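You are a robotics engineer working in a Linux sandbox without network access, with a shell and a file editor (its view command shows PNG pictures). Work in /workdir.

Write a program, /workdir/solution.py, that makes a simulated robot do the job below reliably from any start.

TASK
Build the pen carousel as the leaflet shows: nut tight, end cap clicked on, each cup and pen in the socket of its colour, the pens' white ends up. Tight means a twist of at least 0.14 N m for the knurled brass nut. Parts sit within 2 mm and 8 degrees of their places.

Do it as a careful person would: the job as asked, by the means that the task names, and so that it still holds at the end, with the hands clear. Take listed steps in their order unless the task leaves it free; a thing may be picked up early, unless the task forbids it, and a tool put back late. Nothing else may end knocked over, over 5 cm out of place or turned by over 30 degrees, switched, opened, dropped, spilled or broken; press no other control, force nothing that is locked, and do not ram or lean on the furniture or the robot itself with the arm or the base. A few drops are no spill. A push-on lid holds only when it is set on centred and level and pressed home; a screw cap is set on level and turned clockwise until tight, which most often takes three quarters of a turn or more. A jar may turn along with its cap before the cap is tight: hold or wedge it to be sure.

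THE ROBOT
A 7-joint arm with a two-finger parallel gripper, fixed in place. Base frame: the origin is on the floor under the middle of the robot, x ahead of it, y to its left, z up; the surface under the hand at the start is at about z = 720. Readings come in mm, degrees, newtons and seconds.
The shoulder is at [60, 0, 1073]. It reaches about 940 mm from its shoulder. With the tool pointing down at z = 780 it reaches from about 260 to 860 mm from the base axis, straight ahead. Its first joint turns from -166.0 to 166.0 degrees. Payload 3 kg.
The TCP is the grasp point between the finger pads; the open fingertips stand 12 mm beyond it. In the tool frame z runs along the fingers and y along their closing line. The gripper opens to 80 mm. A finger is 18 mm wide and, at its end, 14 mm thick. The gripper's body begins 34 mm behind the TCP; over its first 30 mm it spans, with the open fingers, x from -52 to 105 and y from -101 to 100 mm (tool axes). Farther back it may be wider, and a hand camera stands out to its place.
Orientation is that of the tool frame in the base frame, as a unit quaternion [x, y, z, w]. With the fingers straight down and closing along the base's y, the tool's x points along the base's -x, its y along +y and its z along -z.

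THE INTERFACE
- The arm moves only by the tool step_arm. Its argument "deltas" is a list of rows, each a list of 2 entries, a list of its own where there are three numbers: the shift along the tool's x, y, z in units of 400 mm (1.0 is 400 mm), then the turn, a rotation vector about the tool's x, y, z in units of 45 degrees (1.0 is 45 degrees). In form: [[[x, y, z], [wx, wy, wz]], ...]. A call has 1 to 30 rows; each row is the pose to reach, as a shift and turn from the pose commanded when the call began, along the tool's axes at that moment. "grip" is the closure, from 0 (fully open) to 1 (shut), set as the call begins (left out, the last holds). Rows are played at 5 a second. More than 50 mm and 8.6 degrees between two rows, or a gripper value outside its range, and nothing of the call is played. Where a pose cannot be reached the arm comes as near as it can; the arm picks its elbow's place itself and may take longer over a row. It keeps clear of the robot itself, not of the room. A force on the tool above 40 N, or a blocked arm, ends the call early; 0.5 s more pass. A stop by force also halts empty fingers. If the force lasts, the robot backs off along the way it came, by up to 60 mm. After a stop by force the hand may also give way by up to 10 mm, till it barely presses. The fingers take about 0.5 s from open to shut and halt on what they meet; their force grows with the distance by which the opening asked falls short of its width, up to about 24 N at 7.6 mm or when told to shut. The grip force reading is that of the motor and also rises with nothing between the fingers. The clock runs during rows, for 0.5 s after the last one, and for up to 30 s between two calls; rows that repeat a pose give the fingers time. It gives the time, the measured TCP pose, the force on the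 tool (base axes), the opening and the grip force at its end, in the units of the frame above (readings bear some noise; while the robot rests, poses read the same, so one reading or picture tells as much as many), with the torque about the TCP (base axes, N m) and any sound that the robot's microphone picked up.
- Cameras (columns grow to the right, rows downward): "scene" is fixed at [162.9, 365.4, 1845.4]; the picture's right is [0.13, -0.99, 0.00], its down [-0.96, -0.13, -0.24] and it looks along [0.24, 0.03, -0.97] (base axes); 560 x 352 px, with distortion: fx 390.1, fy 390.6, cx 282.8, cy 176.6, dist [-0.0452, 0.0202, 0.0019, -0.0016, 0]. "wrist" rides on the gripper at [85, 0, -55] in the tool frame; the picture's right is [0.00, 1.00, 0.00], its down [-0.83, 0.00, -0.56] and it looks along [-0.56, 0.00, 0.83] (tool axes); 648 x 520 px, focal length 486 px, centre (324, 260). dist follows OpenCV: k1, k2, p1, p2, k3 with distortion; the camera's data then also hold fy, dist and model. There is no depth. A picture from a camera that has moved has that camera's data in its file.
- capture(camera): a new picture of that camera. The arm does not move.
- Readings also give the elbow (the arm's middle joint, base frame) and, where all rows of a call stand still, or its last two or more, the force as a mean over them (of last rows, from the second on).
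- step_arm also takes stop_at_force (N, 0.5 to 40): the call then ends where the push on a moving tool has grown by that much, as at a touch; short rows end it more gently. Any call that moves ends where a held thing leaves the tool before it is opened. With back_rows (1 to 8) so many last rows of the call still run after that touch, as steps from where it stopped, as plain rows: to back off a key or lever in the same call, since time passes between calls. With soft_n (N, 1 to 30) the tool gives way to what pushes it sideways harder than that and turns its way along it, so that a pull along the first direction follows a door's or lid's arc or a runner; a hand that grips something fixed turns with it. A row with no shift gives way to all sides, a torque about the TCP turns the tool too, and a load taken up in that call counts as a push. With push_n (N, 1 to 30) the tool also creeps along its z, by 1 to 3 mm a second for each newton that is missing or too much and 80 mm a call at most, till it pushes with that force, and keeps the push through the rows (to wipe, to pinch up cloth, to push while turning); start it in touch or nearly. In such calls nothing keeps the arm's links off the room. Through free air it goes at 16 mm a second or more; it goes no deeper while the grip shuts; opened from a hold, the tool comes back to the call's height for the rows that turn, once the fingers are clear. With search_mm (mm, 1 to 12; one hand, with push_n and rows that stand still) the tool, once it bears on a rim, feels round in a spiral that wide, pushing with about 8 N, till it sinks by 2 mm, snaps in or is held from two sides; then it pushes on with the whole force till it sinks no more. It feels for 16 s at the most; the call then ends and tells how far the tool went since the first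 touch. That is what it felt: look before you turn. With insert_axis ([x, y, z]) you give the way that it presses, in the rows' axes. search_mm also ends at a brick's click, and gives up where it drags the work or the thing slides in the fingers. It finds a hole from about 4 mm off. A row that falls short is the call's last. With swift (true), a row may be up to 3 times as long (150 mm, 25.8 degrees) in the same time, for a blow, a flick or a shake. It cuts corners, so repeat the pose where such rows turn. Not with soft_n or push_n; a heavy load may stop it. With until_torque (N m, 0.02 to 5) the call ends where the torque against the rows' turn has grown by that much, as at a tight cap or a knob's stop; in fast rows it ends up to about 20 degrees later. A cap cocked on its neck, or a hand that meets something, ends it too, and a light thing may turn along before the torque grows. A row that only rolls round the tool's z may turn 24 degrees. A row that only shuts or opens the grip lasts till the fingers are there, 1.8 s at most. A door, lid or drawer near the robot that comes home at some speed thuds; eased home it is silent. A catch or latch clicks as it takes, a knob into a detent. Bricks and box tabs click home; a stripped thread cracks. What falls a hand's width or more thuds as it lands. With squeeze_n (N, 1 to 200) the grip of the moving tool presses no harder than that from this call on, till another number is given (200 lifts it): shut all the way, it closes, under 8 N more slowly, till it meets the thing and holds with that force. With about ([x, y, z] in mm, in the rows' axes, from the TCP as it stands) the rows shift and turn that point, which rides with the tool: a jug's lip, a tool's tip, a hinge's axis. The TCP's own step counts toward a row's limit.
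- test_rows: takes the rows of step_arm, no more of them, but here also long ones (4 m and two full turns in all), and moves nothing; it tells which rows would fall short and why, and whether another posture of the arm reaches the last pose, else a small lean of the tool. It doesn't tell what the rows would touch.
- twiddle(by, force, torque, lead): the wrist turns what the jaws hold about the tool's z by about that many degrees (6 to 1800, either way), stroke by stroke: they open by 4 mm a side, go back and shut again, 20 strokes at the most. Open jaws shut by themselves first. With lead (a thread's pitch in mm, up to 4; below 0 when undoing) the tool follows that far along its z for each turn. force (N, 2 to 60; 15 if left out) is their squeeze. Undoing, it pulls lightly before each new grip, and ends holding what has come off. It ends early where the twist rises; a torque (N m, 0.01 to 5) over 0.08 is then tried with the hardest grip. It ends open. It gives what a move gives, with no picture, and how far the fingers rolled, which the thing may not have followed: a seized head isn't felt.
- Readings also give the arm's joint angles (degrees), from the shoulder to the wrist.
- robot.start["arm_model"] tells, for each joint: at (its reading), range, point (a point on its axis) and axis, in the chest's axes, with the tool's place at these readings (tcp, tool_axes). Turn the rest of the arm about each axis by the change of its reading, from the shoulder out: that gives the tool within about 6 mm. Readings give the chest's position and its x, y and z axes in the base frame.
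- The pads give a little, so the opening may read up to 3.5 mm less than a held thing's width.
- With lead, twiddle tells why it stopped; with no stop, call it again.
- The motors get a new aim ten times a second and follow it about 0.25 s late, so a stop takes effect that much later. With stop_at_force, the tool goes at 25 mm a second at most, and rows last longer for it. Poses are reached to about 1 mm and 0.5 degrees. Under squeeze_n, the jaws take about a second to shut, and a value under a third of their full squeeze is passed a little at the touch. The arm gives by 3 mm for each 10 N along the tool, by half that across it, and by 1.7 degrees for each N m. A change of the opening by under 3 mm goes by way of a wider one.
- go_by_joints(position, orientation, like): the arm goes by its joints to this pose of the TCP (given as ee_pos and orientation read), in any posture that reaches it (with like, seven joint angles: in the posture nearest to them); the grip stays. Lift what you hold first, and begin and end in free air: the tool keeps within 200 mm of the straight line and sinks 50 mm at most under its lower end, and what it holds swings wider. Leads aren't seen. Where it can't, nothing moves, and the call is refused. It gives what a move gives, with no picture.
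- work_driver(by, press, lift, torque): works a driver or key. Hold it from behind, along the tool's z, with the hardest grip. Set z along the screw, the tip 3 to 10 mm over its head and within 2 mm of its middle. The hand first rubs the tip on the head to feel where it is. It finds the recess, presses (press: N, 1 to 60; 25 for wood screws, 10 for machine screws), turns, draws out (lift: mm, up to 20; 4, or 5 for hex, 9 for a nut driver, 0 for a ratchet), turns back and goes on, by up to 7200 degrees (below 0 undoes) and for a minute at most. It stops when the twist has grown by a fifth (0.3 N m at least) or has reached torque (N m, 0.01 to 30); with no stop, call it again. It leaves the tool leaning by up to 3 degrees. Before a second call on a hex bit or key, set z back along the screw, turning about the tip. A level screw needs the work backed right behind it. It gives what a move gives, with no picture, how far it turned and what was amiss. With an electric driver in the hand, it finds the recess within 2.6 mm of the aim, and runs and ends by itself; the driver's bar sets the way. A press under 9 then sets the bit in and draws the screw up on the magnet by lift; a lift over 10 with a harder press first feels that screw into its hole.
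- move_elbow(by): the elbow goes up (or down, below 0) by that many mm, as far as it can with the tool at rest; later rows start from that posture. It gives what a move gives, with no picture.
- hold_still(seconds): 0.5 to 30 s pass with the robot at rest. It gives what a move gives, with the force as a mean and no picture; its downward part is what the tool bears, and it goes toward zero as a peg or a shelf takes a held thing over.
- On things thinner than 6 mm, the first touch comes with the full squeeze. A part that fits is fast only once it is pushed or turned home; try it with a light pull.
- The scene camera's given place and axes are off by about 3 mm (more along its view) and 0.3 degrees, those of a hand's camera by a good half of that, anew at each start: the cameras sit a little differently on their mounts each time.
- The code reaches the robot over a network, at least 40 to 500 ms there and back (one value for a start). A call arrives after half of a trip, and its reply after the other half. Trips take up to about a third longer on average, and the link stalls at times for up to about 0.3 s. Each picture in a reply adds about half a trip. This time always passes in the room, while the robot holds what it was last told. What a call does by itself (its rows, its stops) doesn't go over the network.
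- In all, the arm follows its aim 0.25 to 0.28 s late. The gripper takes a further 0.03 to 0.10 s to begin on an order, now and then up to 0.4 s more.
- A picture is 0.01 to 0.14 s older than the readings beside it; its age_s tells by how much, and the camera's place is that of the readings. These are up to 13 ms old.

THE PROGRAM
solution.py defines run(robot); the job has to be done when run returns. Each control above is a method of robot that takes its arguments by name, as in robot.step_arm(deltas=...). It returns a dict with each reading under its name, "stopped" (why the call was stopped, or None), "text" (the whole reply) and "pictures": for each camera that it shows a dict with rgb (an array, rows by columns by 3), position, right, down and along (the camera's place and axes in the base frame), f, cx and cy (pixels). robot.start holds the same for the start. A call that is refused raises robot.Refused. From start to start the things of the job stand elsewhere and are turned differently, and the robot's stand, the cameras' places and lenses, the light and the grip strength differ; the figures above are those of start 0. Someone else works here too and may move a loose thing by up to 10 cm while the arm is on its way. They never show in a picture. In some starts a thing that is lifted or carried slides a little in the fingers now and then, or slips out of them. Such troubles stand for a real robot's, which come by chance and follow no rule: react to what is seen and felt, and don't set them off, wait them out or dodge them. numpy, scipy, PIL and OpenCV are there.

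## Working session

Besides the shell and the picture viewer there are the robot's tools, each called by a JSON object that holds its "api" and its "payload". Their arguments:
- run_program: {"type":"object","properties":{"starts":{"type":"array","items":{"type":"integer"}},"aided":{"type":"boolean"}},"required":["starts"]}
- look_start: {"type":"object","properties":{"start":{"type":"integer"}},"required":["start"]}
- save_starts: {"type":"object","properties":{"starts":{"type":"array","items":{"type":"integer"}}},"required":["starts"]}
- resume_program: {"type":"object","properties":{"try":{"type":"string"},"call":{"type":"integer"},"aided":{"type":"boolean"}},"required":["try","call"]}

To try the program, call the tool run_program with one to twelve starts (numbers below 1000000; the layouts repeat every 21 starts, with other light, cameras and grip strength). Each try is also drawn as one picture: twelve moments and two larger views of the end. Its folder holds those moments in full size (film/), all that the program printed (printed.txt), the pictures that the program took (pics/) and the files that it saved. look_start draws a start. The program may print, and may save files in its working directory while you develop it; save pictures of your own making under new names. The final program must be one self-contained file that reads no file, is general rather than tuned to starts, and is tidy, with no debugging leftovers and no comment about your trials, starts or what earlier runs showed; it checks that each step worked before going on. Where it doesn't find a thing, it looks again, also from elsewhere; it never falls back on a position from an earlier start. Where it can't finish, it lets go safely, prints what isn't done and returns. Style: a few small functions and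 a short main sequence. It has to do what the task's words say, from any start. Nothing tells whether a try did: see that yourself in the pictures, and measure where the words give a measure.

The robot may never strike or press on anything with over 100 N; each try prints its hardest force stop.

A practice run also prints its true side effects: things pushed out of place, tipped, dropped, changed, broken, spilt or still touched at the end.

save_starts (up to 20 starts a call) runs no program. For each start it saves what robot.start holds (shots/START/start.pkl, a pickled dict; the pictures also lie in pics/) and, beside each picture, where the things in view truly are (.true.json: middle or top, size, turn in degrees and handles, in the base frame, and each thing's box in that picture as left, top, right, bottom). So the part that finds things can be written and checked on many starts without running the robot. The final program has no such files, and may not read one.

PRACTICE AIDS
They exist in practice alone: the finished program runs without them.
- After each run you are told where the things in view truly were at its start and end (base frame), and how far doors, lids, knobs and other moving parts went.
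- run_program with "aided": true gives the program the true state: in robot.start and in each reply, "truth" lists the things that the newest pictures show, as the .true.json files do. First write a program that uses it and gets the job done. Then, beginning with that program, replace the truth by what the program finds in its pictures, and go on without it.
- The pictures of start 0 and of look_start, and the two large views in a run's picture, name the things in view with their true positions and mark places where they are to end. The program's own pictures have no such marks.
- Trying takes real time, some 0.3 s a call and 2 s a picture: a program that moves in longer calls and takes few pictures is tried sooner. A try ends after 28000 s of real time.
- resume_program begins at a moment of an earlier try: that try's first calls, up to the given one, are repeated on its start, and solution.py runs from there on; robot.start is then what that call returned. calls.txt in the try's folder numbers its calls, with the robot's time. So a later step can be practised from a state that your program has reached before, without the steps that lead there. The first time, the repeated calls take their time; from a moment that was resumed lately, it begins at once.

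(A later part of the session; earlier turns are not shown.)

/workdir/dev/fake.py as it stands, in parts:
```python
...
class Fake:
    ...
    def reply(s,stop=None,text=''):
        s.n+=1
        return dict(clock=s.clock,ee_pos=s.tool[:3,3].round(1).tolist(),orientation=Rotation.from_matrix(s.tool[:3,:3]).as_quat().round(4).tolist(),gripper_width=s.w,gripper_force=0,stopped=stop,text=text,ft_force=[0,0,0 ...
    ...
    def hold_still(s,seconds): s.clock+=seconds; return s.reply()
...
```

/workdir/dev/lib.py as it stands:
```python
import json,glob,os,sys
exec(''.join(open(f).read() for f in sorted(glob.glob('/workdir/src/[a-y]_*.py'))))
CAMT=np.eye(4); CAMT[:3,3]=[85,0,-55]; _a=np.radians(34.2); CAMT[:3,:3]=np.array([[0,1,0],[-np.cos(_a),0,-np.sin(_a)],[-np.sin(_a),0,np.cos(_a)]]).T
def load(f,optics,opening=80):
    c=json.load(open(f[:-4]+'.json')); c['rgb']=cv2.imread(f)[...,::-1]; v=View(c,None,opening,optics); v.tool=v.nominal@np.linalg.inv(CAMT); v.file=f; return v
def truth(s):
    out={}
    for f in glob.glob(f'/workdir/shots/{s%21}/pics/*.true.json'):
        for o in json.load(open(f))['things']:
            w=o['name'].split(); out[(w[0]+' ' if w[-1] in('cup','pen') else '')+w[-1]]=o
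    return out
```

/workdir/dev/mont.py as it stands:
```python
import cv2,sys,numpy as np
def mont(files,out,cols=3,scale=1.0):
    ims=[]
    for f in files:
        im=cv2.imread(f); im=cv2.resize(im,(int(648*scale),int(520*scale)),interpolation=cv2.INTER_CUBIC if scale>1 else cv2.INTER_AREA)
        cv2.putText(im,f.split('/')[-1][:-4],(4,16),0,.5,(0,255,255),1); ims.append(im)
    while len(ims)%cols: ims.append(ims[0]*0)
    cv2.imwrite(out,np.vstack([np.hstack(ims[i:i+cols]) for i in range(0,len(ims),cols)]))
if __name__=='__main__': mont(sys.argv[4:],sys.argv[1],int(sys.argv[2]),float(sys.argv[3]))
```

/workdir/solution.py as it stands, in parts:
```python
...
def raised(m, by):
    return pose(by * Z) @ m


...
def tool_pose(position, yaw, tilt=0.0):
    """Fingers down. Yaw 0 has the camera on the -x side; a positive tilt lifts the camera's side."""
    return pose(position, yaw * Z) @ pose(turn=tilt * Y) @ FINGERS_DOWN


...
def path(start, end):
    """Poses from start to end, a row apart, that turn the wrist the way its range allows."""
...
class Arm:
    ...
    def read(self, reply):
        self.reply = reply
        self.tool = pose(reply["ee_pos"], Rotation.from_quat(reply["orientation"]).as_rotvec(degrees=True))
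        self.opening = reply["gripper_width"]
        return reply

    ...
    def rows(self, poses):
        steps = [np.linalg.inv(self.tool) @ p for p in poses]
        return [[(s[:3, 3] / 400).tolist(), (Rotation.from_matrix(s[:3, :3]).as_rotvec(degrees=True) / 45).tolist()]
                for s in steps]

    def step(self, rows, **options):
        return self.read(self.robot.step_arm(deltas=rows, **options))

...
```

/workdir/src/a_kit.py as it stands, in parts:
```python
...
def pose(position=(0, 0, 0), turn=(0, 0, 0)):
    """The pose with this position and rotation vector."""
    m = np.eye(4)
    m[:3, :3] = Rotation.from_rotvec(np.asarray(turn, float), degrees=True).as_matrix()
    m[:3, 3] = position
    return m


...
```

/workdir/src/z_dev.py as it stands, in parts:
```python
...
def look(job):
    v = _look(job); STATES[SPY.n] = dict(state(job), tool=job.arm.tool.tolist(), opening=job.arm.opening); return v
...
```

```bash
cd /workdir; cat > dev/mo.py <<'E'
from lib import *
import pickle
np.set_printoptions(suppress=True,linewidth=200)
d=sys.argv[1]; calls,S=pickle.load(open(d+'/calls.pkl','rb'))
P=lambda r:pose(r['ee_pos'],Rotation.from_quat(r['orientation']).as_rotvec(degrees=True))
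st=pickle.load(open('/workdir/shots/%d/start.pkl'%(int(d.split('start')[1])%21),'rb')); cmd=P(st); pics=sorted(glob.glob(d+'/pics/*wrist.json'))[1:]; k=0
for i,(n,kw,r) in enumerate(calls,1):
    if n=='step_arm':
        sh,tu=kw['deltas'][-1]; cmd=cmd@pose(np.array(sh)*400,np.array(tu)*45); m=P(r); e=m[:3,3]-cmd[:3,3]; er=Rotation.from_matrix(m[:3,:3]@cmd[:3,:3].T).as_rotvec(degrees=True)
        if int(sys.argv[2])<=i<=int(sys.argv[3]): print(i,len(kw['deltas']),'cmd',(cmd[:3,3]).round(1),'err',e.round(1),er.round(2),r['joint angles'],r['stopped'] or '')
    if n=='capture':
        c=json.load(open(pics[k])); k+=1; C=pose(c['position']); C[:3,:3]=np.transpose([c['right'],c['down'],c['along']]); T=np.linalg.inv(m)@C
        if int(sys.argv[2])<=i<=int(sys.argv[3]): print('   pic',T[:3,3].round(2),T[:3,2].round(4),c.get('age_s'))
E
python3 dev/mo.py runs/012_start0 36 102; python3 dev/mo.py runs/012_start3 1 55 | grep -v pic | cut -d']' -f4 | tr '\n' ' '
```

```text
36 13 cmd [271.5 709.1 920.1] err [-0.2 -0.   0.2] [-0.07  0.03 -0.04] [51.0, 48.4, 32.2, 75.3, -26.3, 63.6, -167.2] 
   pic [ 85.93   0.81 -54.3 ] [-0.5626 -0.0012  0.8267] 0.036
39 22 cmd [257.9 463.5 919.8] err [-0.2 -0.4  1. ] [-0.07  0.03 -0.04] [52.9, 5.9, 13.9, 136.2, -2.3, 38.1, -21.5] 
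40 1 cmd [257.7 464.  894. ] err [1.1 2.  1.2] [-0.23  0.03  0.12] [53.0, 9.6, 13.6, 136.0, -4.0, 34.8, -20.4] 
   pic [ 85.26  -0.46 -54.46] [-0.564  -0.0015  0.8257] 0.027
42 5 cmd [256.4 466.  753.1] err [ 0.9  2.3 -0.6] [-0.23  0.03  0.28] [59.4, 30.7, 6.1, 132.7, -10.8, 17.1, -15.0] 
   pic [ 84.6   -0.16 -54.3 ] [-0.5616 -0.0018  0.8275] 0.037
44 1 cmd [256.2 464.7 754.9] err [ 1.3  1.8 -0.4] [-0.23  0.03 -0.12] [59.3, 30.2, 6.2, 133.2, -10.7, 17.0, -14.8] 
45 6 cmd [255.8 465.2 734.1] err [-1.  -0.   0.2] [-0.23  0.03 -0.04] [60.1, 33.2, 5.3, 132.5, -11.6, 14.7, -14.3] 
46 1 cmd [258.1 467.  733.5] err [-0.4 -1.4  1. ] [-0.23  0.03  0.04] [59.8, 33.3, 5.4, 132.2, -11.6, 14.9, -14.6] 
47 1 cmd [257.5 468.4 732.7] err [-0.1  0.1  0.5] [-0.23  0.03  0.12] [60.0, 33.8, 5.4, 131.6, -11.6, 15.1, -14.4] 
48 1 cmd [257.2 466.9 733.2] err [0.1 0.5 0. ] [-0.23  0.03  0.2 ] [60.0, 33.7, 5.3, 131.8, -11.6, 14.9, -14.5] 
49 1 cmd [257.2 466.9 733.2] err [ 0.1  0.4 -0.2] [-0.23  0.03  0.2 ] [59.9, 33.7, 5.4, 131.7, -11.6, 15.0, -14.5] 
51 5 cmd [257.1 466.3 886.2] err [-0.   0.8 -2.6] [ 0.01 -0.05  0.12] [54.0, 11.1, 12.7, 136.3, -4.5, 32.7, -19.7] 
52 6 cmd [416.2 557.7 888.4] err [ 1.9 -0.5 -1.5] [-0.22  0.21 -0.18] [51.5, 32.4, 6.5, 100.7, -4.7, 47.4, -22.2] 
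   pic [ 84.43  -0.37 -54.72] [-0.5618 -0.001   0.8273] 0.044
54 1 cmd [412.7 559.8 872.1] err [ 1.2  0.7 -0.5] [0.17 0.27 0.08] [51.6, 33.8, 6.7, 101.1, -4.8, 45.3, -22.3] 
55 1 cmd [413.3 558.6 871.1] err [0.8 0.2 0.1] [ 0.03 -0.27 -0.22] [52.1, 33.7, 6.2, 101.4, -5.4, 45.2, -21.3] 
56 1 cmd [413.8 559.  870.5] err [ 0.4 -0.7 -0. ] [-0.15 -0.25  0.13] [51.7, 33.9, 6.6, 101.0, -5.0, 45.7, -22.2] 
57 1 cmd [414.1 560.  870.6] err [-0.3 -0.6  0.8] [ 0.15 -0.26 -0.18] [51.6, 33.8, 6.7, 101.2, -4.7, 45.2, -21.9] 
58 1 cmd [414.8 559.9 869.8] err [ 0.3 -0.3 -0.1] [-0.12 -0.31  0.09] [51.7, 34.2, 6.6, 100.7, -5.1, 45.8, -22.2] 
   pic [ 84.9   -0.47 -54.61] [-0.5623  0.0002  0.8269] 0.024
60 1 cmd [414.1 559.7 864.8] err [ 0.9 -0.2  0.3] [ 0.27 -0.14 -0.21] [51.5, 34.5, 6.7, 101.1, -4.8, 44.6, -21.9] 
61 1 cmd [413.4 559.6 864.3] err [ 0.6 -0.3 -0.6] [ 0.09 -0.01  0.05] [51.8, 34.7, 6.6, 100.9, -5.2, 45.0, -22.0] 
62 1 cmd [413.8 559.7 865.3] err [ 0.1  0.7 -0.7] [-0.09  0.12 -0.25] [51.9, 34.7, 6.5, 100.7, -5.1, 45.3, -21.5] 
63 1 cmd [414.3 558.7 865.3] err [-0.2  0.7 -0. ] [-0.28  0.24  0.02] [51.7, 34.5, 6.6, 100.9, -5.2, 45.2, -22.0] 
64 15 cmd [414.6 558.8 853.7] err [-0.5 -0.2  0. ] [0.   0.02 0.2 ] [51.7, 35.3, 6.5, 101.7, -5.5, 42.9, -21.8] 
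65 10 cmd [414.9 559.6 820. ] err [-0.2 -0.2  1.1] [-0.18  0.15 -0.11] [51.9, 39.2, 6.2, 100.4, -5.9, 41.1, -21.1] 
66 7 cmd [414.6 559.7 814.9] err [-0.  -0.4  0.1] [ 0.18 -0.16  0.08] [51.9, 39.7, 6.2, 100.9, -6.2, 39.4, -21.4] 
67 1 cmd [414.6 559.7 814.9] err [ 0.1 -0.3  0.3] [ 0.18 -0.16  0.08] [51.9, 39.6, 6.2, 100.9, -6.2, 39.4, -21.4] 
68 4 cmd [414.9 560.  904.7] err [-0.3  1.8  0.3] [ 0.09 -0.24  0.16] [50.9, 30.9, 7.7, 100.6, -5.3, 48.5, -21.9] 
   pic [ 84.67  -0.56 -53.88] [-0.563   0.      0.8264] 0.025
71 1 cmd [414.9 560.  923.7] err [ 0.6  1.7 -0.4] [ 0.18 -0.16  0.16] [50.6, 29.4, 8.0, 100.1, -5.0, 50.6, -22.1] 
72 7 cmd [273.  716.7 924.3] err [-0.7 -1.1 -0.5] [-0.22 -0.26 -0.12] [66.0, 45.5, 10.9, 72.8, -9.0, 62.8, -16.7] 
   pic [ 85.01  -0.89 -54.2 ] [-0.562  -0.0002  0.8271] 0.043
74 4 cmd [273.2 719.3 812.8] err [-0.   0.6  1.1] [ 0.02 -0.17  0.08] [66.3, 55.5, 10.3, 72.1, -10.4, 53.1, -16.6] 
   pic [ 84.98  -0.99 -54.47] [-0.5626 -0.0006  0.8268] 0.039
76 1 cmd [273.  717.  811.2] err [0.2 0.6 0.2] [-0.15 -0.18 -0.2 ] [66.4, 55.5, 10.1, 72.3, -10.5, 53.2, -16.0] 
77 7 cmd [272.7 717.1 788.8] err [-0.3  0.9  0.4] [ 0.09 -0.09 -0.  ] [66.4, 57.7, 10.1, 71.9, -10.8, 51.0, -16.4] 
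78 1 cmd [273.3 716.7 788.6] err [-0.8 -0.2  0.5] [-0.07 -0.09 -0.29] [66.5, 57.7, 9.9, 71.8, -10.8, 51.5, -15.8] 
79 1 cmd [273.7 717.7 788.5] err [-0.3  0.6  0.2] [-0.23 -0.1   0.08] [66.5, 58.2, 10.0, 71.1, -10.9, 51.8, -16.5] 
80 1 cmd [273.3 717.  788.8] err [ 0.4 -0.1 -0.4] [ 0.09 -0.09 -0.21] [66.3, 57.7, 10.0, 72.2, -10.7, 50.7, -16.0] 
81 1 cmd [272.6 717.7 789.4] err [-0.3 -0.  -0. ] [-0.07 -0.09 -0.  ] [66.5, 57.9, 10.0, 71.4, -10.9, 51.8, -16.3] 
82 1 cmd [273.3 717.6 789. ] err [-0.8  0.1  0.3] [-0.23 -0.1   0.2 ] [66.5, 58.0, 10.0, 71.4, -10.9, 51.8, -16.3] 
83 1 cmd [273.3 717.6 789. ] err [-0.3  0.1  0.1] [ 0.09 -0.09 -0.13] [66.4, 57.8, 10.0, 71.7, -10.8, 51.3, -16.1] 
85 5 cmd [273.5 717.9 942. ] err [-2.4 -1.1  1.1] [ 0.09 -0.09 -0.13] [65.1, 44.3, 12.3, 72.3, -9.4, 64.3, -16.6] 
86 7 cmd [417.3 560.2 941. ] err [-0.4 -0.5  0.6] [ 0.02  0.02 -0.06] [51.5, 27.8, 6.7, 99.5, -3.8, 52.9, -20.7] 
   pic [ 84.48  -0.57 -54.51] [-0.562  -0.0003  0.8271] 0.041
88 1 cmd [414.5 559.2 926.1] err [-1.5 -0.1 -0.4] [-0.07  0.12 -0.17] [51.7, 28.7, 6.8, 100.6, -4.0, 50.9, -20.4] 
89 1 cmd [415.5 558.9 927.1] err [-0.9 -0.6  0.2] [-0.16  0.22 -0.27] [51.5, 28.5, 6.8, 100.6, -4.0, 51.0, -20.5] 
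90 1 cmd [415.  559.4 926.4] err [-0.6 -0.9  1.1] [-0.14 -0.18  0.11] [51.7, 28.4, 6.7, 100.9, -4.4, 50.6, -20.6] 
91 1 cmd [414.7 559.6 925.6] err [-0.4 -1.   0.2] [-0.3  0.   0. ] [51.5, 28.7, 6.8, 100.6, -4.0, 51.0, -20.5] 
92 1 cmd [414.5 559.8 926.5] err [-0.4 -0.9  0.9] [ 0.1   0.23 -0.1 ] [51.3, 28.5, 7.0, 100.9, -3.7, 50.5, -20.7] 
   pic [ 84.7   -0.7  -53.51] [-0.5616 -0.0006  0.8274] 0.028
94 1 cmd [414.4 559.9 920.8] err [-1.   0.2 -0.3] [ 0.02 -0.1  -0.21] [51.9, 29.1, 6.7, 100.8, -4.5, 50.0, -19.9] 
95 1 cmd [414.9 558.8 922. ] err [-0.5  0.2 -0.2] [-0.19  0.06 -0.31] [51.5, 29.2, 6.9, 100.5, -4.1, 50.7, -20.4] 
96 1 cmd [414.5 558.9 921.9] err [-0.9  0.2 -1. ] [0.17 0.26 0.07] [51.3, 29.0, 7.1, 101.1, -3.9, 49.9, -21.1] 
97 1 cmd [414.8 558.8 922.7] err [-0.2 -0.5 -0.4] [ 0.09 -0.07 -0.03] [51.7, 28.9, 6.7, 101.0, -4.5, 50.1, -20.1] 
98 1 cmd [414.2 559.5 922.1] err [ 0.4 -0.2  0.1] [-0.12  0.1  -0.13] [51.5, 29.2, 6.9, 100.4, -4.1, 50.8, -20.4] 
99 15 cmd [413.6 559.3 910.5] err [-0.2 -0.3 -0.5] [-0.33  0.27 -0.24] [51.6, 30.1, 6.9, 100.9, -4.4, 49.3, -20.2] 
100 26 cmd [414.6 559.8 820.6] err [-0.4 -0.4  0.9] [-0.07  0.07 -0.34] [51.8, 38.9, 6.3, 101.2, -6.0, 39.8, -19.2] 
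101 7 cmd [414.3 559.5 815.1] err [ 0.4 -0.5 -0.3] [ 0.18 -0.12  0.13] [51.7, 39.6, 6.4, 101.1, -6.2, 39.2, -19.6] 
102 1 cmd [414.3 559.5 815.1] err [ 0.4 -0.4  0. ] [ 0.18 -0.12  0.13] [51.7, 39.6, 6.4, 101.0, -6.2, 39.2, -19.6] 
 [7.8, -21.9, 1.5, 137.1, 0.6, 64.7, 8.9  [-13.5, 4.1, -22.2, 100.1, 1.3, 102.2, -1.2  [0.8, 2.5, -7.8, 103.2, 0.0, 100.4, 0.1  [14.8, 3.4, 6.6, 100.7, -0.2, 101.9, 0.7  [28.5, 2.4, 20.7, 102.4, -0.8, 101.2, 0.3  [42.7, 3.3, 35.1, 102.1, -1.4, 100.9, 1.1  [57.2, 5.2, 49.5, 101.3, -2.7, 101.4, 2.6  [72.8, 30.7, 47.2, 72.1, -19.5, 100.0, 11.6  [55.9, 28.0, 39.0, 72.8, -14.6, 98.9, 9.4  [40.5, 27.2, 29.7, 71.4, -11.4, 98.5, 7.0  [24.9, 25.4, 20.4, 72.7, -7.5, 97.3, 4.8  [9.6, 23.9, 10.7, 72.6, -4.0, 97.7, 1.7  [-4.7, 24.0, 1.0, 72.6, -0.2, 97.3, 0.5  [-9.1, 16.6, -2.3, 83.6, 0.3, 103.7, -0.2  [1.9, 17.6, 6.1, 81.5, -1.3, 105.4, 0.8  [12.9, 17.7, 14.2, 82.4, -3.3, 104.2, 2.9  [24.1, 17.9, 22.6, 82.8, -5.2, 104.4, 4.0  [35.5, 19.2, 30.5, 82.6, -7.7, 104.8, 5.4  [48.6, 21.6, 38.4, 81.5, -9.9, 105.3, 8.5  [60.0, 21.5, 45.6, 83.3, -11.6, 105.3, 9.3  [74.7, 25.4, 51.8, 80.9, -14.9, 106.7, 11.5  [86.8, 26.9, 59.5, 82.7, -17.6, 106.7, 13.7  [51.4, 27.3, 26.6, 72.6, -11.9, 83.1, 96.3  [52.6, 36.6, 22.9, 91.3, -16.4, 55.0, 99.6  [52.0, 30.8, 24.3, 87.1, -13.4, 64.6, 97.7  [40.3, 35.0, 39.4, 86.4, -23.3, 66.9, 12.6  [30.9, 41.5, 54.1, 85.7, -34.6, 70.8, -71.0  [32.7, 49.1, 49.3, 90.3, -41.3, 60.4, -67.6  [32.1, 47.3, 50.5, 89.9, -39.8, 62.4, -68.4  [25.1, 55.3, 62.4, 88.5, -51.7, 68.1, -153.6 
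```

```bash
cd /workdir; cat > dev/r2.py <<'E'
def dev_run(robot):
    arm = Arm(robot); cmd = [arm.tool]
    def go(poses, **kw):
        t = arm.tool; arm.tool = cmd[0]; rows = arm.rows(poses); cmd[0] = poses[-1]; arm.step(rows, **kw)
    def hold(n):
        for _ in range(n): arm.read(robot.hold_still(seconds=.5))
    A = tool_pose((400, 450, 1050), 70); B = raised(A, -150)
    go(path(cmd[0], A)); hold(5); arm.look()
    go(path(A, B)); hold(5); arm.look()
    go([raised(B, 150 * (1 - np.cos(t)) / 2) for t in np.linspace(0, np.pi, 8)[1:]]); hold(4)
    go([raised(A, -150 * (1 - np.cos(t)) / 2) for t in np.linspace(0, np.pi, 8)[1:]]); hold(4)
    for ax in (X, Y, Z):
        for k in range(10): go([pose(ax * .25) @ cmd[0]]); hold(2)
    for ax in (X, Z):
        for k in range(7): go([cmd[0] @ pose(turn=ax * .15)]); hold(2)
    for k in range(3):
        c = cmd[0]; go([raised(c, -.8 * i) for i in range(1, 13)], stop_at_force=7); hold(2)
    go(path(cmd[0], tool_pose((100, 760, 900), 120))); hold(1)
    arm.read(robot.move_elbow(by=150)); hold(3); print(arm.reply['text'])
E
cat src/[a-y]_*.py src/z_dev.py dev/r2.py > solution.py; python3 - <<'E'
import cv2,glob
f=sorted(glob.glob('/workdir/runs/012_start0/pics/*wrist.png')); print(len(f))
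import os; os.system('cd /workdir; python3 dev/mont.py v/a.png 4 .75 '+' '.join(f[17:29]))
E
```

```text
30
```

{"api": "run_program", "payload": {"starts": [0]}}

```text
start 0: the program ran to its end; ended at 195 s after 171 calls; force stops 0; side effects: none; picture: runs/013_start0/film.png
truly, at the start (base frame, mm): carousel foot middle [414.0, 559.0, 784.0], turned -44.0 degrees; sealed bearing middle [257.0, 467.0, 725.0], turned 38.0 degrees; carousel turntable middle [272.0, 718.0, 754.0], turned -25.0 degrees; wooden sleeve middle [508.0, 337.0, 743.0], turned 123.0 degrees; pen ring middle [378.0, 369.0, 728.0], turned -91.0 degrees; nylon collar middle [753.0, 334.0, 724.0], turned -29.0 degrees; red clip cup middle [446.0, 248.0, 741.0], turned -127.0 degrees; red felt pen middle [643.0, 384.0, 795.0], turned -34.0 degrees; orange clip cup middle [100.0, 645.0, 741.0], turned 124.0 degrees; orange felt pen middle [575.0, 369.0, 795.0], turned -34.0 degrees; yellow clip cup middle [102.0, 798.0, 741.0], turned -165.0 degrees; yellow felt pen middle [615.0, 342.0, 795.0], turned -34.0 degrees; green clip cup middle [673.0, 175.0, 741.0], turned -146.0 degrees; green felt pen middle [671.0, 425.0, 795.0], turned -34.0 degrees; blue clip cup middle [180.0, 554.0, 741.0], turned 29.0 degrees; blue felt pen middle [603.0, 411.0, 795.0], turned -34.0 degrees
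truly, at the end (base frame, mm): carousel foot middle [414.0, 559.0, 784.0], turned -44.0 degrees; sealed bearing middle [257.0, 467.0, 725.0], turned 38.0 degrees; carousel turntable middle [272.0, 718.0, 754.0], turned -25.0 degrees; wooden sleeve middle [508.0, 337.0, 743.0], turned 123.0 degrees; pen ring middle [378.0, 369.0, 728.0], turned -91.0 degrees; nylon collar middle [753.0, 334.0, 724.0], turned -29.0 degrees; red clip cup middle [446.0, 248.0, 741.0], turned -127.0 degrees; red felt pen middle [643.0, 384.0, 795.0], turned -34.0 degrees; orange clip cup middle [100.0, 645.0, 741.0], turned 124.0 degrees; orange felt pen middle [575.0, 369.0, 795.0], turned -34.0 degrees; yellow clip cup middle [102.0, 798.0, 741.0], turned -165.0 degrees; yellow felt pen middle [615.0, 342.0, 795.0], turned -34.0 degrees; green clip cup middle [673.0, 175.0, 741.0], turned -146.0 degrees; green felt pen middle [671.0, 425.0, 795.0], turned -34.0 degrees; blue clip cup middle [180.0, 554.0, 741.0], turned 29.0 degrees; blue felt pen middle [603.0, 411.0, 795.0], turned -34.0 degrees
clock: 195.1
ee_pos: [98.1, 758.9, 901.8]
orientation: [0.866, -0.499, 0.0, 0.0]
ft_force: [0.1, 0.0, -1.0]
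mean force: [0.02, 0.01, 0.15]
ft_torque: [0.0, -0.02, 0.0]
gripper_width: 79.8
gripper_force: 0.1
joint angles: [83.2, 49.7, 6.0, 68.3, -5.1, 62.2, -30.6]
elbow: [89.6, 292.1, 1215.3]
chest position: [0.2, 0.1, 1072.9]
chest axes: [[1.0, 0.0, 0.0], [0.0, 1.0, 0.0], [0.0, 0.0, 1.0]]
calls 171 clock 195.1 cpu 1
```

View /workdir/v/a.png

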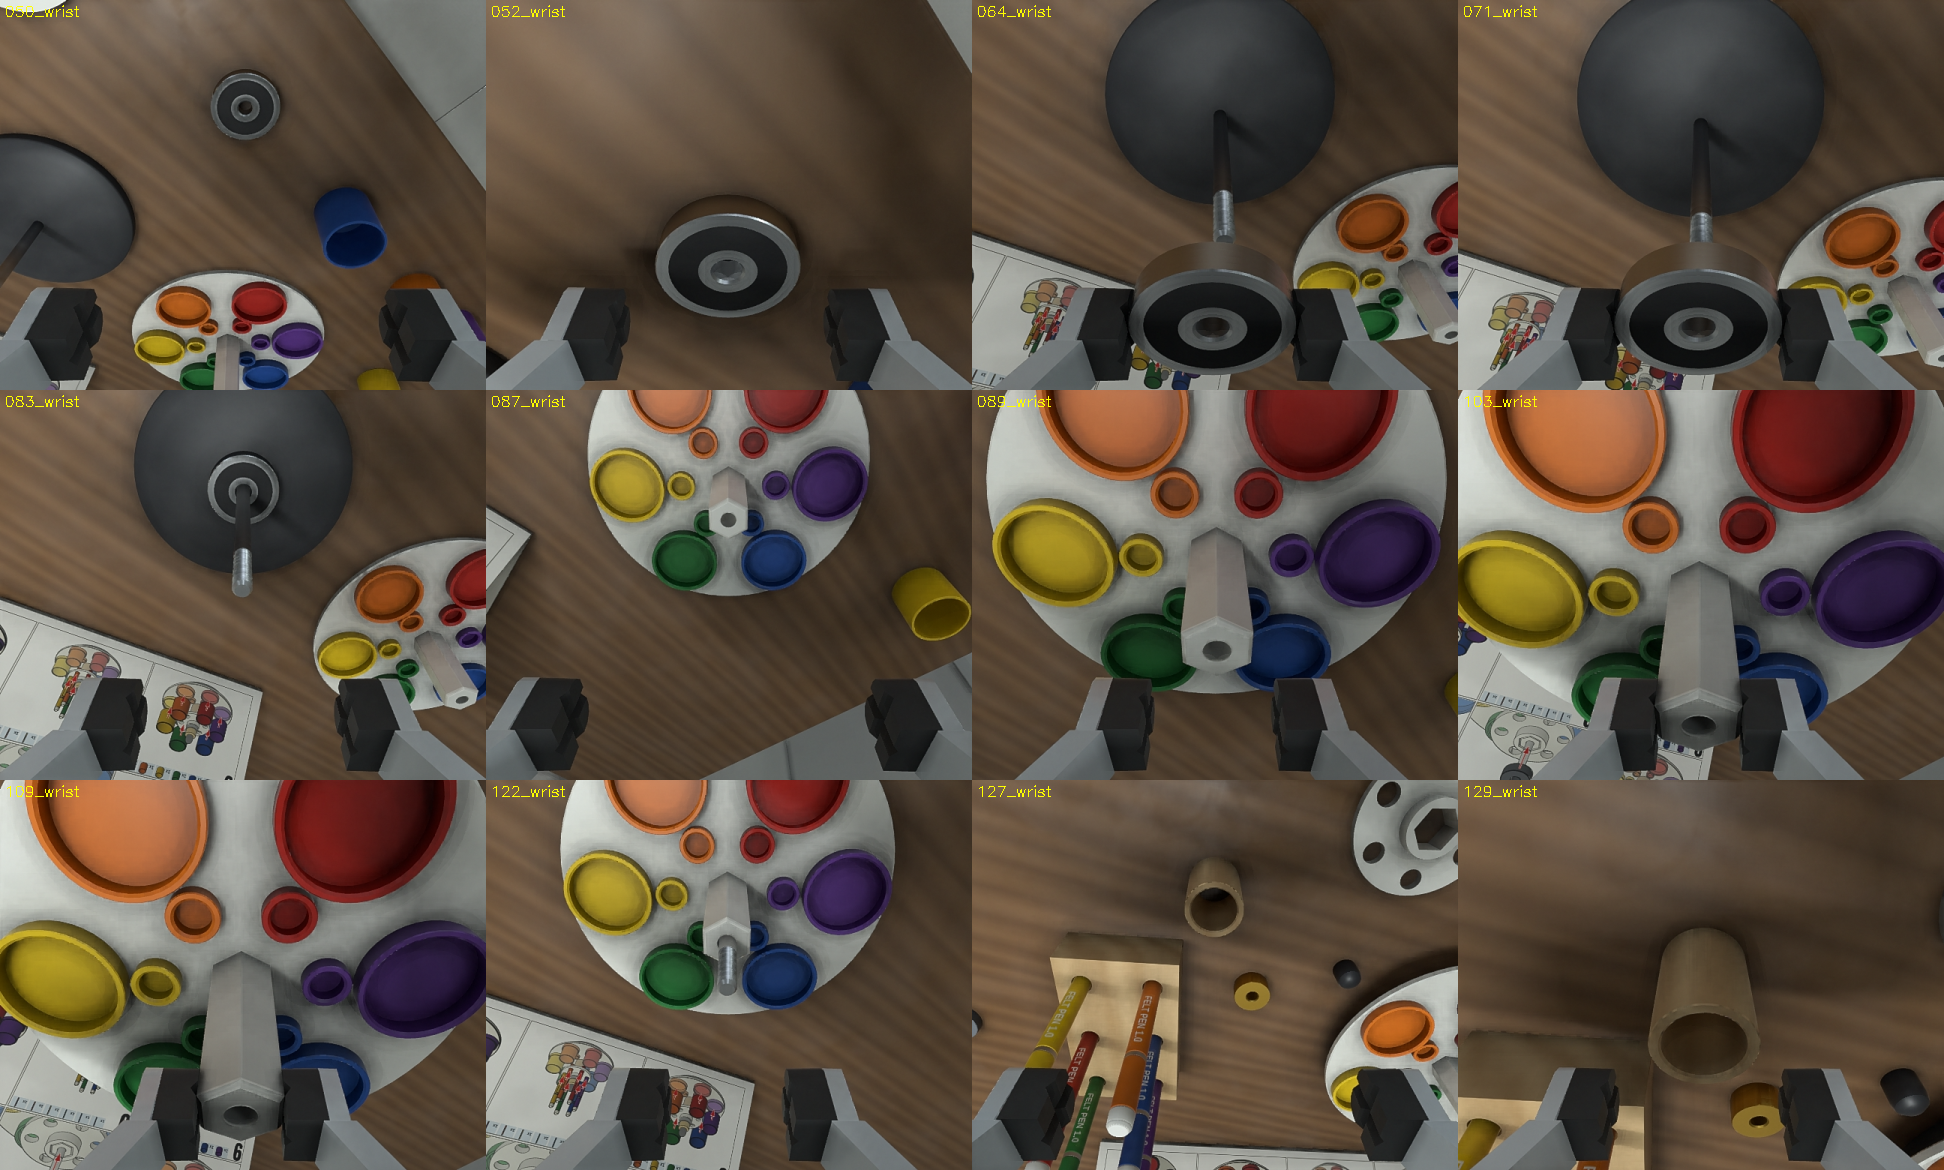

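```bash
cd /workdir; cat > dev/mo2.py <<'E'
from lib import *
import pickle
np.set_printoptions(suppress=True,linewidth=200)
d=sys.argv[1]; calls,S=pickle.load(open(d+'/calls.pkl','rb'))
P=lambda r:pose(r['ee_pos'],Rotation.from_quat(r['orientation']).as_rotvec(degrees=True))
st=pickle.load(open('/workdir/shots/%d/start.pkl'%(int(d.split('start')[1])%21),'rb')); cmd=P(st); pics=sorted(glob.glob(d+'/pics/*wrist.json'))[1:]; k=0
for i,(n,kw,r) in enumerate(calls,1):
    if n=='step_arm':
        sh,tu=kw['deltas'][-1]; cmd=cmd@pose(np.array(sh)*400,np.array(tu)*45); print('\n',i,len(kw['deltas']),cmd[:3,3].round(2),end=' ')
    if n=='capture':
        c=json.load(open(pics[k])); k+=1; C=pose(c['position']); C[:3,:3]=np.transpose([c['right'],c['down'],c['along']]); T=np.linalg.inv(m)@C; print('pic',T[:3,3].round(2),T[:3,2].round(4),end='')
    else:
        m=P(r); e=m[:3,3]-cmd[:3,3]; er=Rotation.from_matrix(m[:3,:3]@cmd[:3,:3].T).as_rotvec(degrees=True); print(' '.join('%.1f'%x for x in e),end=' | ')
        if i==len(calls) or calls[i][0]=='step_arm': print(er.round(2),end='')
E
python3 dev/mo2.py runs/013_start0; python3 dev/mont.py v/a.png 1 1.2 $(ls runs/012_start0/pics/*wrist.png | tail -1); cat runs/013_start0/pics/*wrist.json | tail -c 420
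```

```text
 1 9 [ 400.  450. 1050.] -0.8 0.4 2.4 | -0.8 0.5 2.8 | -0.8 0.5 2.7 | -0.8 0.5 2.7 | -0.8 0.5 2.7 | -0.8 0.5 2.7 | pic [ 84.59  -0.76 -54.26] [-0.5626  0.0005  0.8267]
 8 4 [400. 450. 900.] -0.9 -1.4 2.4 | -1.1 -1.6 2.4 | -1.1 -1.6 2.4 | -1.1 -1.6 2.4 | -1.1 -1.6 2.4 | -1.1 -1.6 2.4 | pic [ 84.67  -0.59 -54.4 ] [-0.563  -0.0009  0.8265]
 15 7 [ 400.  450. 1050.] -0.7 0.1 -1.0 | -0.7 0.1 -1.4 | -0.7 0.1 -1.3 | -0.7 0.1 -1.3 | -0.7 0.1 -1.3 | [-0.09 -0.07  0.05]
 20 7 [400. 450. 900.] 0.0 0.5 0.1 | -0.1 0.5 0.1 | -0.1 0.5 0.1 | -0.1 0.5 0.1 | -0.1 0.5 0.1 | [-0.09 -0.07  0.05]
 25 1 [400.25 450.   900.  ] 0.7 0.7 0.2 | 0.7 0.7 0.2 | 0.7 0.7 0.2 | [-0.09 -0.07  0.05]
 28 1 [400.5 450.  900. ] 0.5 0.7 0.2 | 0.5 0.7 0.2 | 0.5 0.7 0.2 | [-0.09 -0.07  0.05]
 31 1 [400.75 450.   900.  ] 1.4 -0.2 0.2 | 1.4 -0.2 0.2 | 1.4 -0.2 0.2 | [-0.09 -0.07  0.05]
 34 1 [401. 450. 900.] -0.0 -0.2 0.3 | -0.0 -0.2 0.3 | -0.0 -0.3 0.3 | [-0.09 -0.07  0.05]
 37 1 [401.25 450.   900.  ] -0.3 -0.3 0.3 | -0.3 -0.2 0.3 | -0.3 -0.2 0.3 | [-0.09 -0.07  0.05]
 40 1 [401.5 450.  900. ] -0.5 -0.2 0.3 | -0.5 -0.2 0.3 | -0.5 -0.3 0.3 | [-0.09 -0.07  0.05]
 43 1 [401.75 450.   900.  ] -0.8 -0.2 0.3 | -0.8 -0.2 0.3 | -0.8 -0.3 0.3 | [-0.09 -0.07  0.05]
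 46 1 [402. 450. 900.] -1.0 -0.2 0.3 | -1.0 -0.3 0.3 | -1.0 -0.2 0.3 | [-0.09 -0.07  0.05]
 49 1 [402.25 450.   900.  ] -1.3 -0.3 0.3 | -1.3 -0.2 0.3 | -1.3 -0.2 0.3 | [-0.09 -0.07  0.05]
 52 1 [402.5 450.  900. ] -1.5 -0.3 0.3 | -1.5 -0.3 0.3 | -1.5 -0.3 0.3 | [-0.09 -0.07  0.05]
 55 1 [402.5  450.25 900.  ] -1.8 0.5 0.0 | -1.7 0.4 0.1 | -1.7 0.4 0.1 | [-0.09 -0.07  0.05]
 58 1 [402.5 450.5 900. ] -1.7 0.1 0.1 | -1.7 0.2 0.1 | -1.7 0.2 0.1 | [-0.09 -0.07  0.05]
 61 1 [402.5  450.75 900.  ] -0.2 0.2 -0.8 | -0.2 0.3 -0.6 | -0.2 0.3 -0.6 | [-0.09 -0.07  0.05]
 64 1 [402.5 451.  900. ] -1.6 -0.4 0.5 | -1.5 -0.4 0.4 | -1.5 -0.4 0.4 | [-0.09 -0.07  0.05]
 67 1 [402.5  451.25 900.  ] -0.4 -0.2 0.3 | -0.4 -0.1 0.4 | -0.4 -0.1 0.4 | [-0.09 -0.07  0.05]
 70 1 [402.5 451.5 900. ] -0.4 -0.4 0.4 | -0.4 -0.4 0.4 | -0.4 -0.4 0.4 | [-0.09 -0.07  0.05]
 73 1 [402.5  451.75 900.  ] -0.4 -0.6 0.4 | -0.4 -0.6 0.4 | -0.4 -0.6 0.4 | [-0.09 -0.07  0.05]
 76 1 [402.5 452.  900. ] -0.4 -0.9 0.4 | -0.4 -0.9 0.4 | -0.4 -0.9 0.4 | [-0.09 -0.07  0.05]
 79 1 [402.5  452.25 900.  ] -0.5 -0.5 0.3 | -0.5 -0.5 0.3 | -0.5 -0.5 0.3 | [-0.09 -0.07  0.05]
 82 1 [402.5 452.5 900. ] -0.4 0.6 0.3 | -0.4 0.6 0.3 | -0.4 0.6 0.3 | [-0.09 -0.07  0.05]
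 85 1 [402.5  452.5  900.25] -0.4 -0.6 0.2 | -0.5 -0.5 0.2 | -0.5 -0.5 0.2 | [-0.09 -0.07  0.05]
 88 1 [402.5 452.5 900.5] -0.5 -0.5 -0.1 | -0.5 -0.5 -0.1 | -0.5 -0.5 -0.1 | [-0.09 -0.07  0.05]
 91 1 [402.5  452.5  900.75] -0.3 -0.2 0.7 | -0.3 -0.3 0.6 | -0.3 -0.3 0.6 | [-0.09 -0.07  0.05]
 94 1 [402.5 452.5 901. ] -0.3 -0.2 0.3 | -0.3 -0.2 0.3 | -0.3 -0.2 0.3 | [-0.09 -0.07  0.05]
 97 1 [402.5  452.5  901.25] -0.3 -0.3 0.1 | 0.1 0.3 0.3 | 0.1 0.3 0.3 | [-0.09 -0.07  0.05]
 100 1 [402.5 452.5 901.5] 0.1 0.3 0.0 | 0.1 0.3 0.0 | 0.1 0.3 0.0 | [-0.09 -0.07  0.05]
 103 1 [402.5  452.5  901.75] 0.1 0.3 -0.2 | 0.1 0.3 -0.2 | 0.1 0.3 -0.2 | [-0.09 -0.07  0.05]
 106 1 [402.5 452.5 902. ] 0.1 0.3 -0.5 | 0.1 0.3 -0.5 | 0.1 0.3 -0.5 | [-0.09 -0.07  0.05]
 109 1 [402.5  452.5  902.25] 0.1 0.3 -0.7 | 0.1 0.3 -0.7 | 0.1 0.3 -0.7 | [-0.09 -0.07  0.05]
 112 1 [402.5 452.5 902.5] 0.1 0.3 -1.0 | 0.1 0.3 -1.0 | 0.1 0.3 -1.0 | [-0.09 -0.07  0.05]
 115 1 [402.5 452.5 902.5] -1.0 -0.1 0.0 | -0.9 -0.1 -0.1 | -0.9 0.0 -0.1 | [-0.04  0.08  0.05]
 118 1 [402.5 452.5 902.5] -0.9 -0.1 -0.1 | -0.9 -0.1 -0.1 | -0.9 -0.1 -0.1 | [0.01 0.22 0.05]
 121 1 [402.5 452.5 902.5] -0.9 0.0 -0.1 | -0.9 -0.1 -0.1 | -0.9 -0.1 -0.1 | [0.06 0.36 0.05]
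 124 1 [402.5 452.5 902.5] -0.3 -0.4 -1.0 | -0.3 -0.4 -1.0 | -0.3 -0.4 -1.0 | [0.28 0.06 0.05]
 127 1 [402.5 452.5 902.5] 0.3 0.0 -1.2 | 0.4 0.0 -1.0 | 0.4 0.0 -1.1 | [-0.2  -0.04  0.05]
 130 1 [402.5 452.5 902.5] 0.4 0.0 -1.1 | 0.4 0.0 -1.1 | 0.4 0.0 -1.1 | [-0.15  0.1   0.05]
 133 1 [402.5 452.5 902.5] -0.6 0.1 -0.3 | -0.6 0.2 -0.7 | -0.6 0.2 -0.7 | [-0.09 -0.17  0.05]
 136 1 [402.5 452.5 902.5] -0.6 0.2 -0.7 | -0.6 0.2 -0.7 | -0.6 0.2 -0.7 | [-0.09 -0.17  0.2 ]
 139 1 [402.5 452.5 902.5] -0.4 -0.6 0.2 | -0.4 -0.6 0.1 | -0.4 -0.6 0.2 | [-0.1  -0.17  0.35]
 142 1 [402.5 452.5 902.5] -0.5 0.5 -0.7 | -0.6 0.5 -0.7 | -0.6 0.5 -0.7 | [-0.1  -0.17 -0.07]
 145 1 [402.5 452.5 902.5] -0.6 0.5 -0.7 | -0.6 0.5 -0.7 | -0.6 0.5 -0.7 | [-0.1  -0.17  0.08]
 148 1 [402.5 452.5 902.5] -0.6 0.5 -0.7 | -0.6 0.5 -0.7 | -0.6 0.5 -0.7 | [-0.1  -0.16  0.23]
 151 1 [402.5 452.5 902.5] -0.6 0.5 -0.7 | -0.6 0.5 -0.7 | -0.6 0.5 -0.7 | [-0.1  -0.17 -0.13]
 154 1 [402.5 452.5 902.5] -0.6 0.5 -0.7 | -0.6 0.5 -0.7 | -0.6 0.5 -0.7 | [-0.1  -0.16  0.02]
 157 12 [402.5 452.5 892.9] -0.8 -0.5 0.6 | -0.7 -0.5 -0.2 | -0.7 -0.5 -0.1 | [-0.1  -0.16  0.02]
 160 12 [402.5 452.5 883.3] -0.2 -0.5 0.3 | -0.5 -0.2 0.2 | -0.5 -0.2 0.2 | [-0.1  -0.16  0.02]
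 163 12 [402.5 452.5 873.7] -1.5 -0.0 -0.9 | -1.5 -0.0 -0.9 | -1.5 -0.1 -0.9 | [-0.1  -0.16  0.02]
 166 11 [100. 760. 900.] -1.4 -1.0 1.9 | -2.0 -1.1 1.8 | -2.0 -1.1 1.8 | -2.0 -1.1 1.8 | -2.0 -1.1 1.8 | -1.9 -1.1 1.8 | [-0.  -0.   0.1]0, "cy": 260.0, "age_s": 0.05}{"position": [371.2, 370.7, 1107.0], "right": [-0.9399, 0.3416, 0.0036], "down": [0.2844, 0.7767, 0.5621], "along": [0.1892, 0.5294, -0.827], "f": 485.8, "cx": 324.0, "cy": 260.0, "age_s": 0.039}{"position": [370.5, 368.7, 956.9], "right": [-0.9397, 0.3421, -0.002], "down": [0.2819, 0.7775, 0.5621], "along": [0.1939, 0.5276, -0.8271], "f": 485.8, "cx": 324.0, "cy": 260.0, "age_s": 0.041}
```

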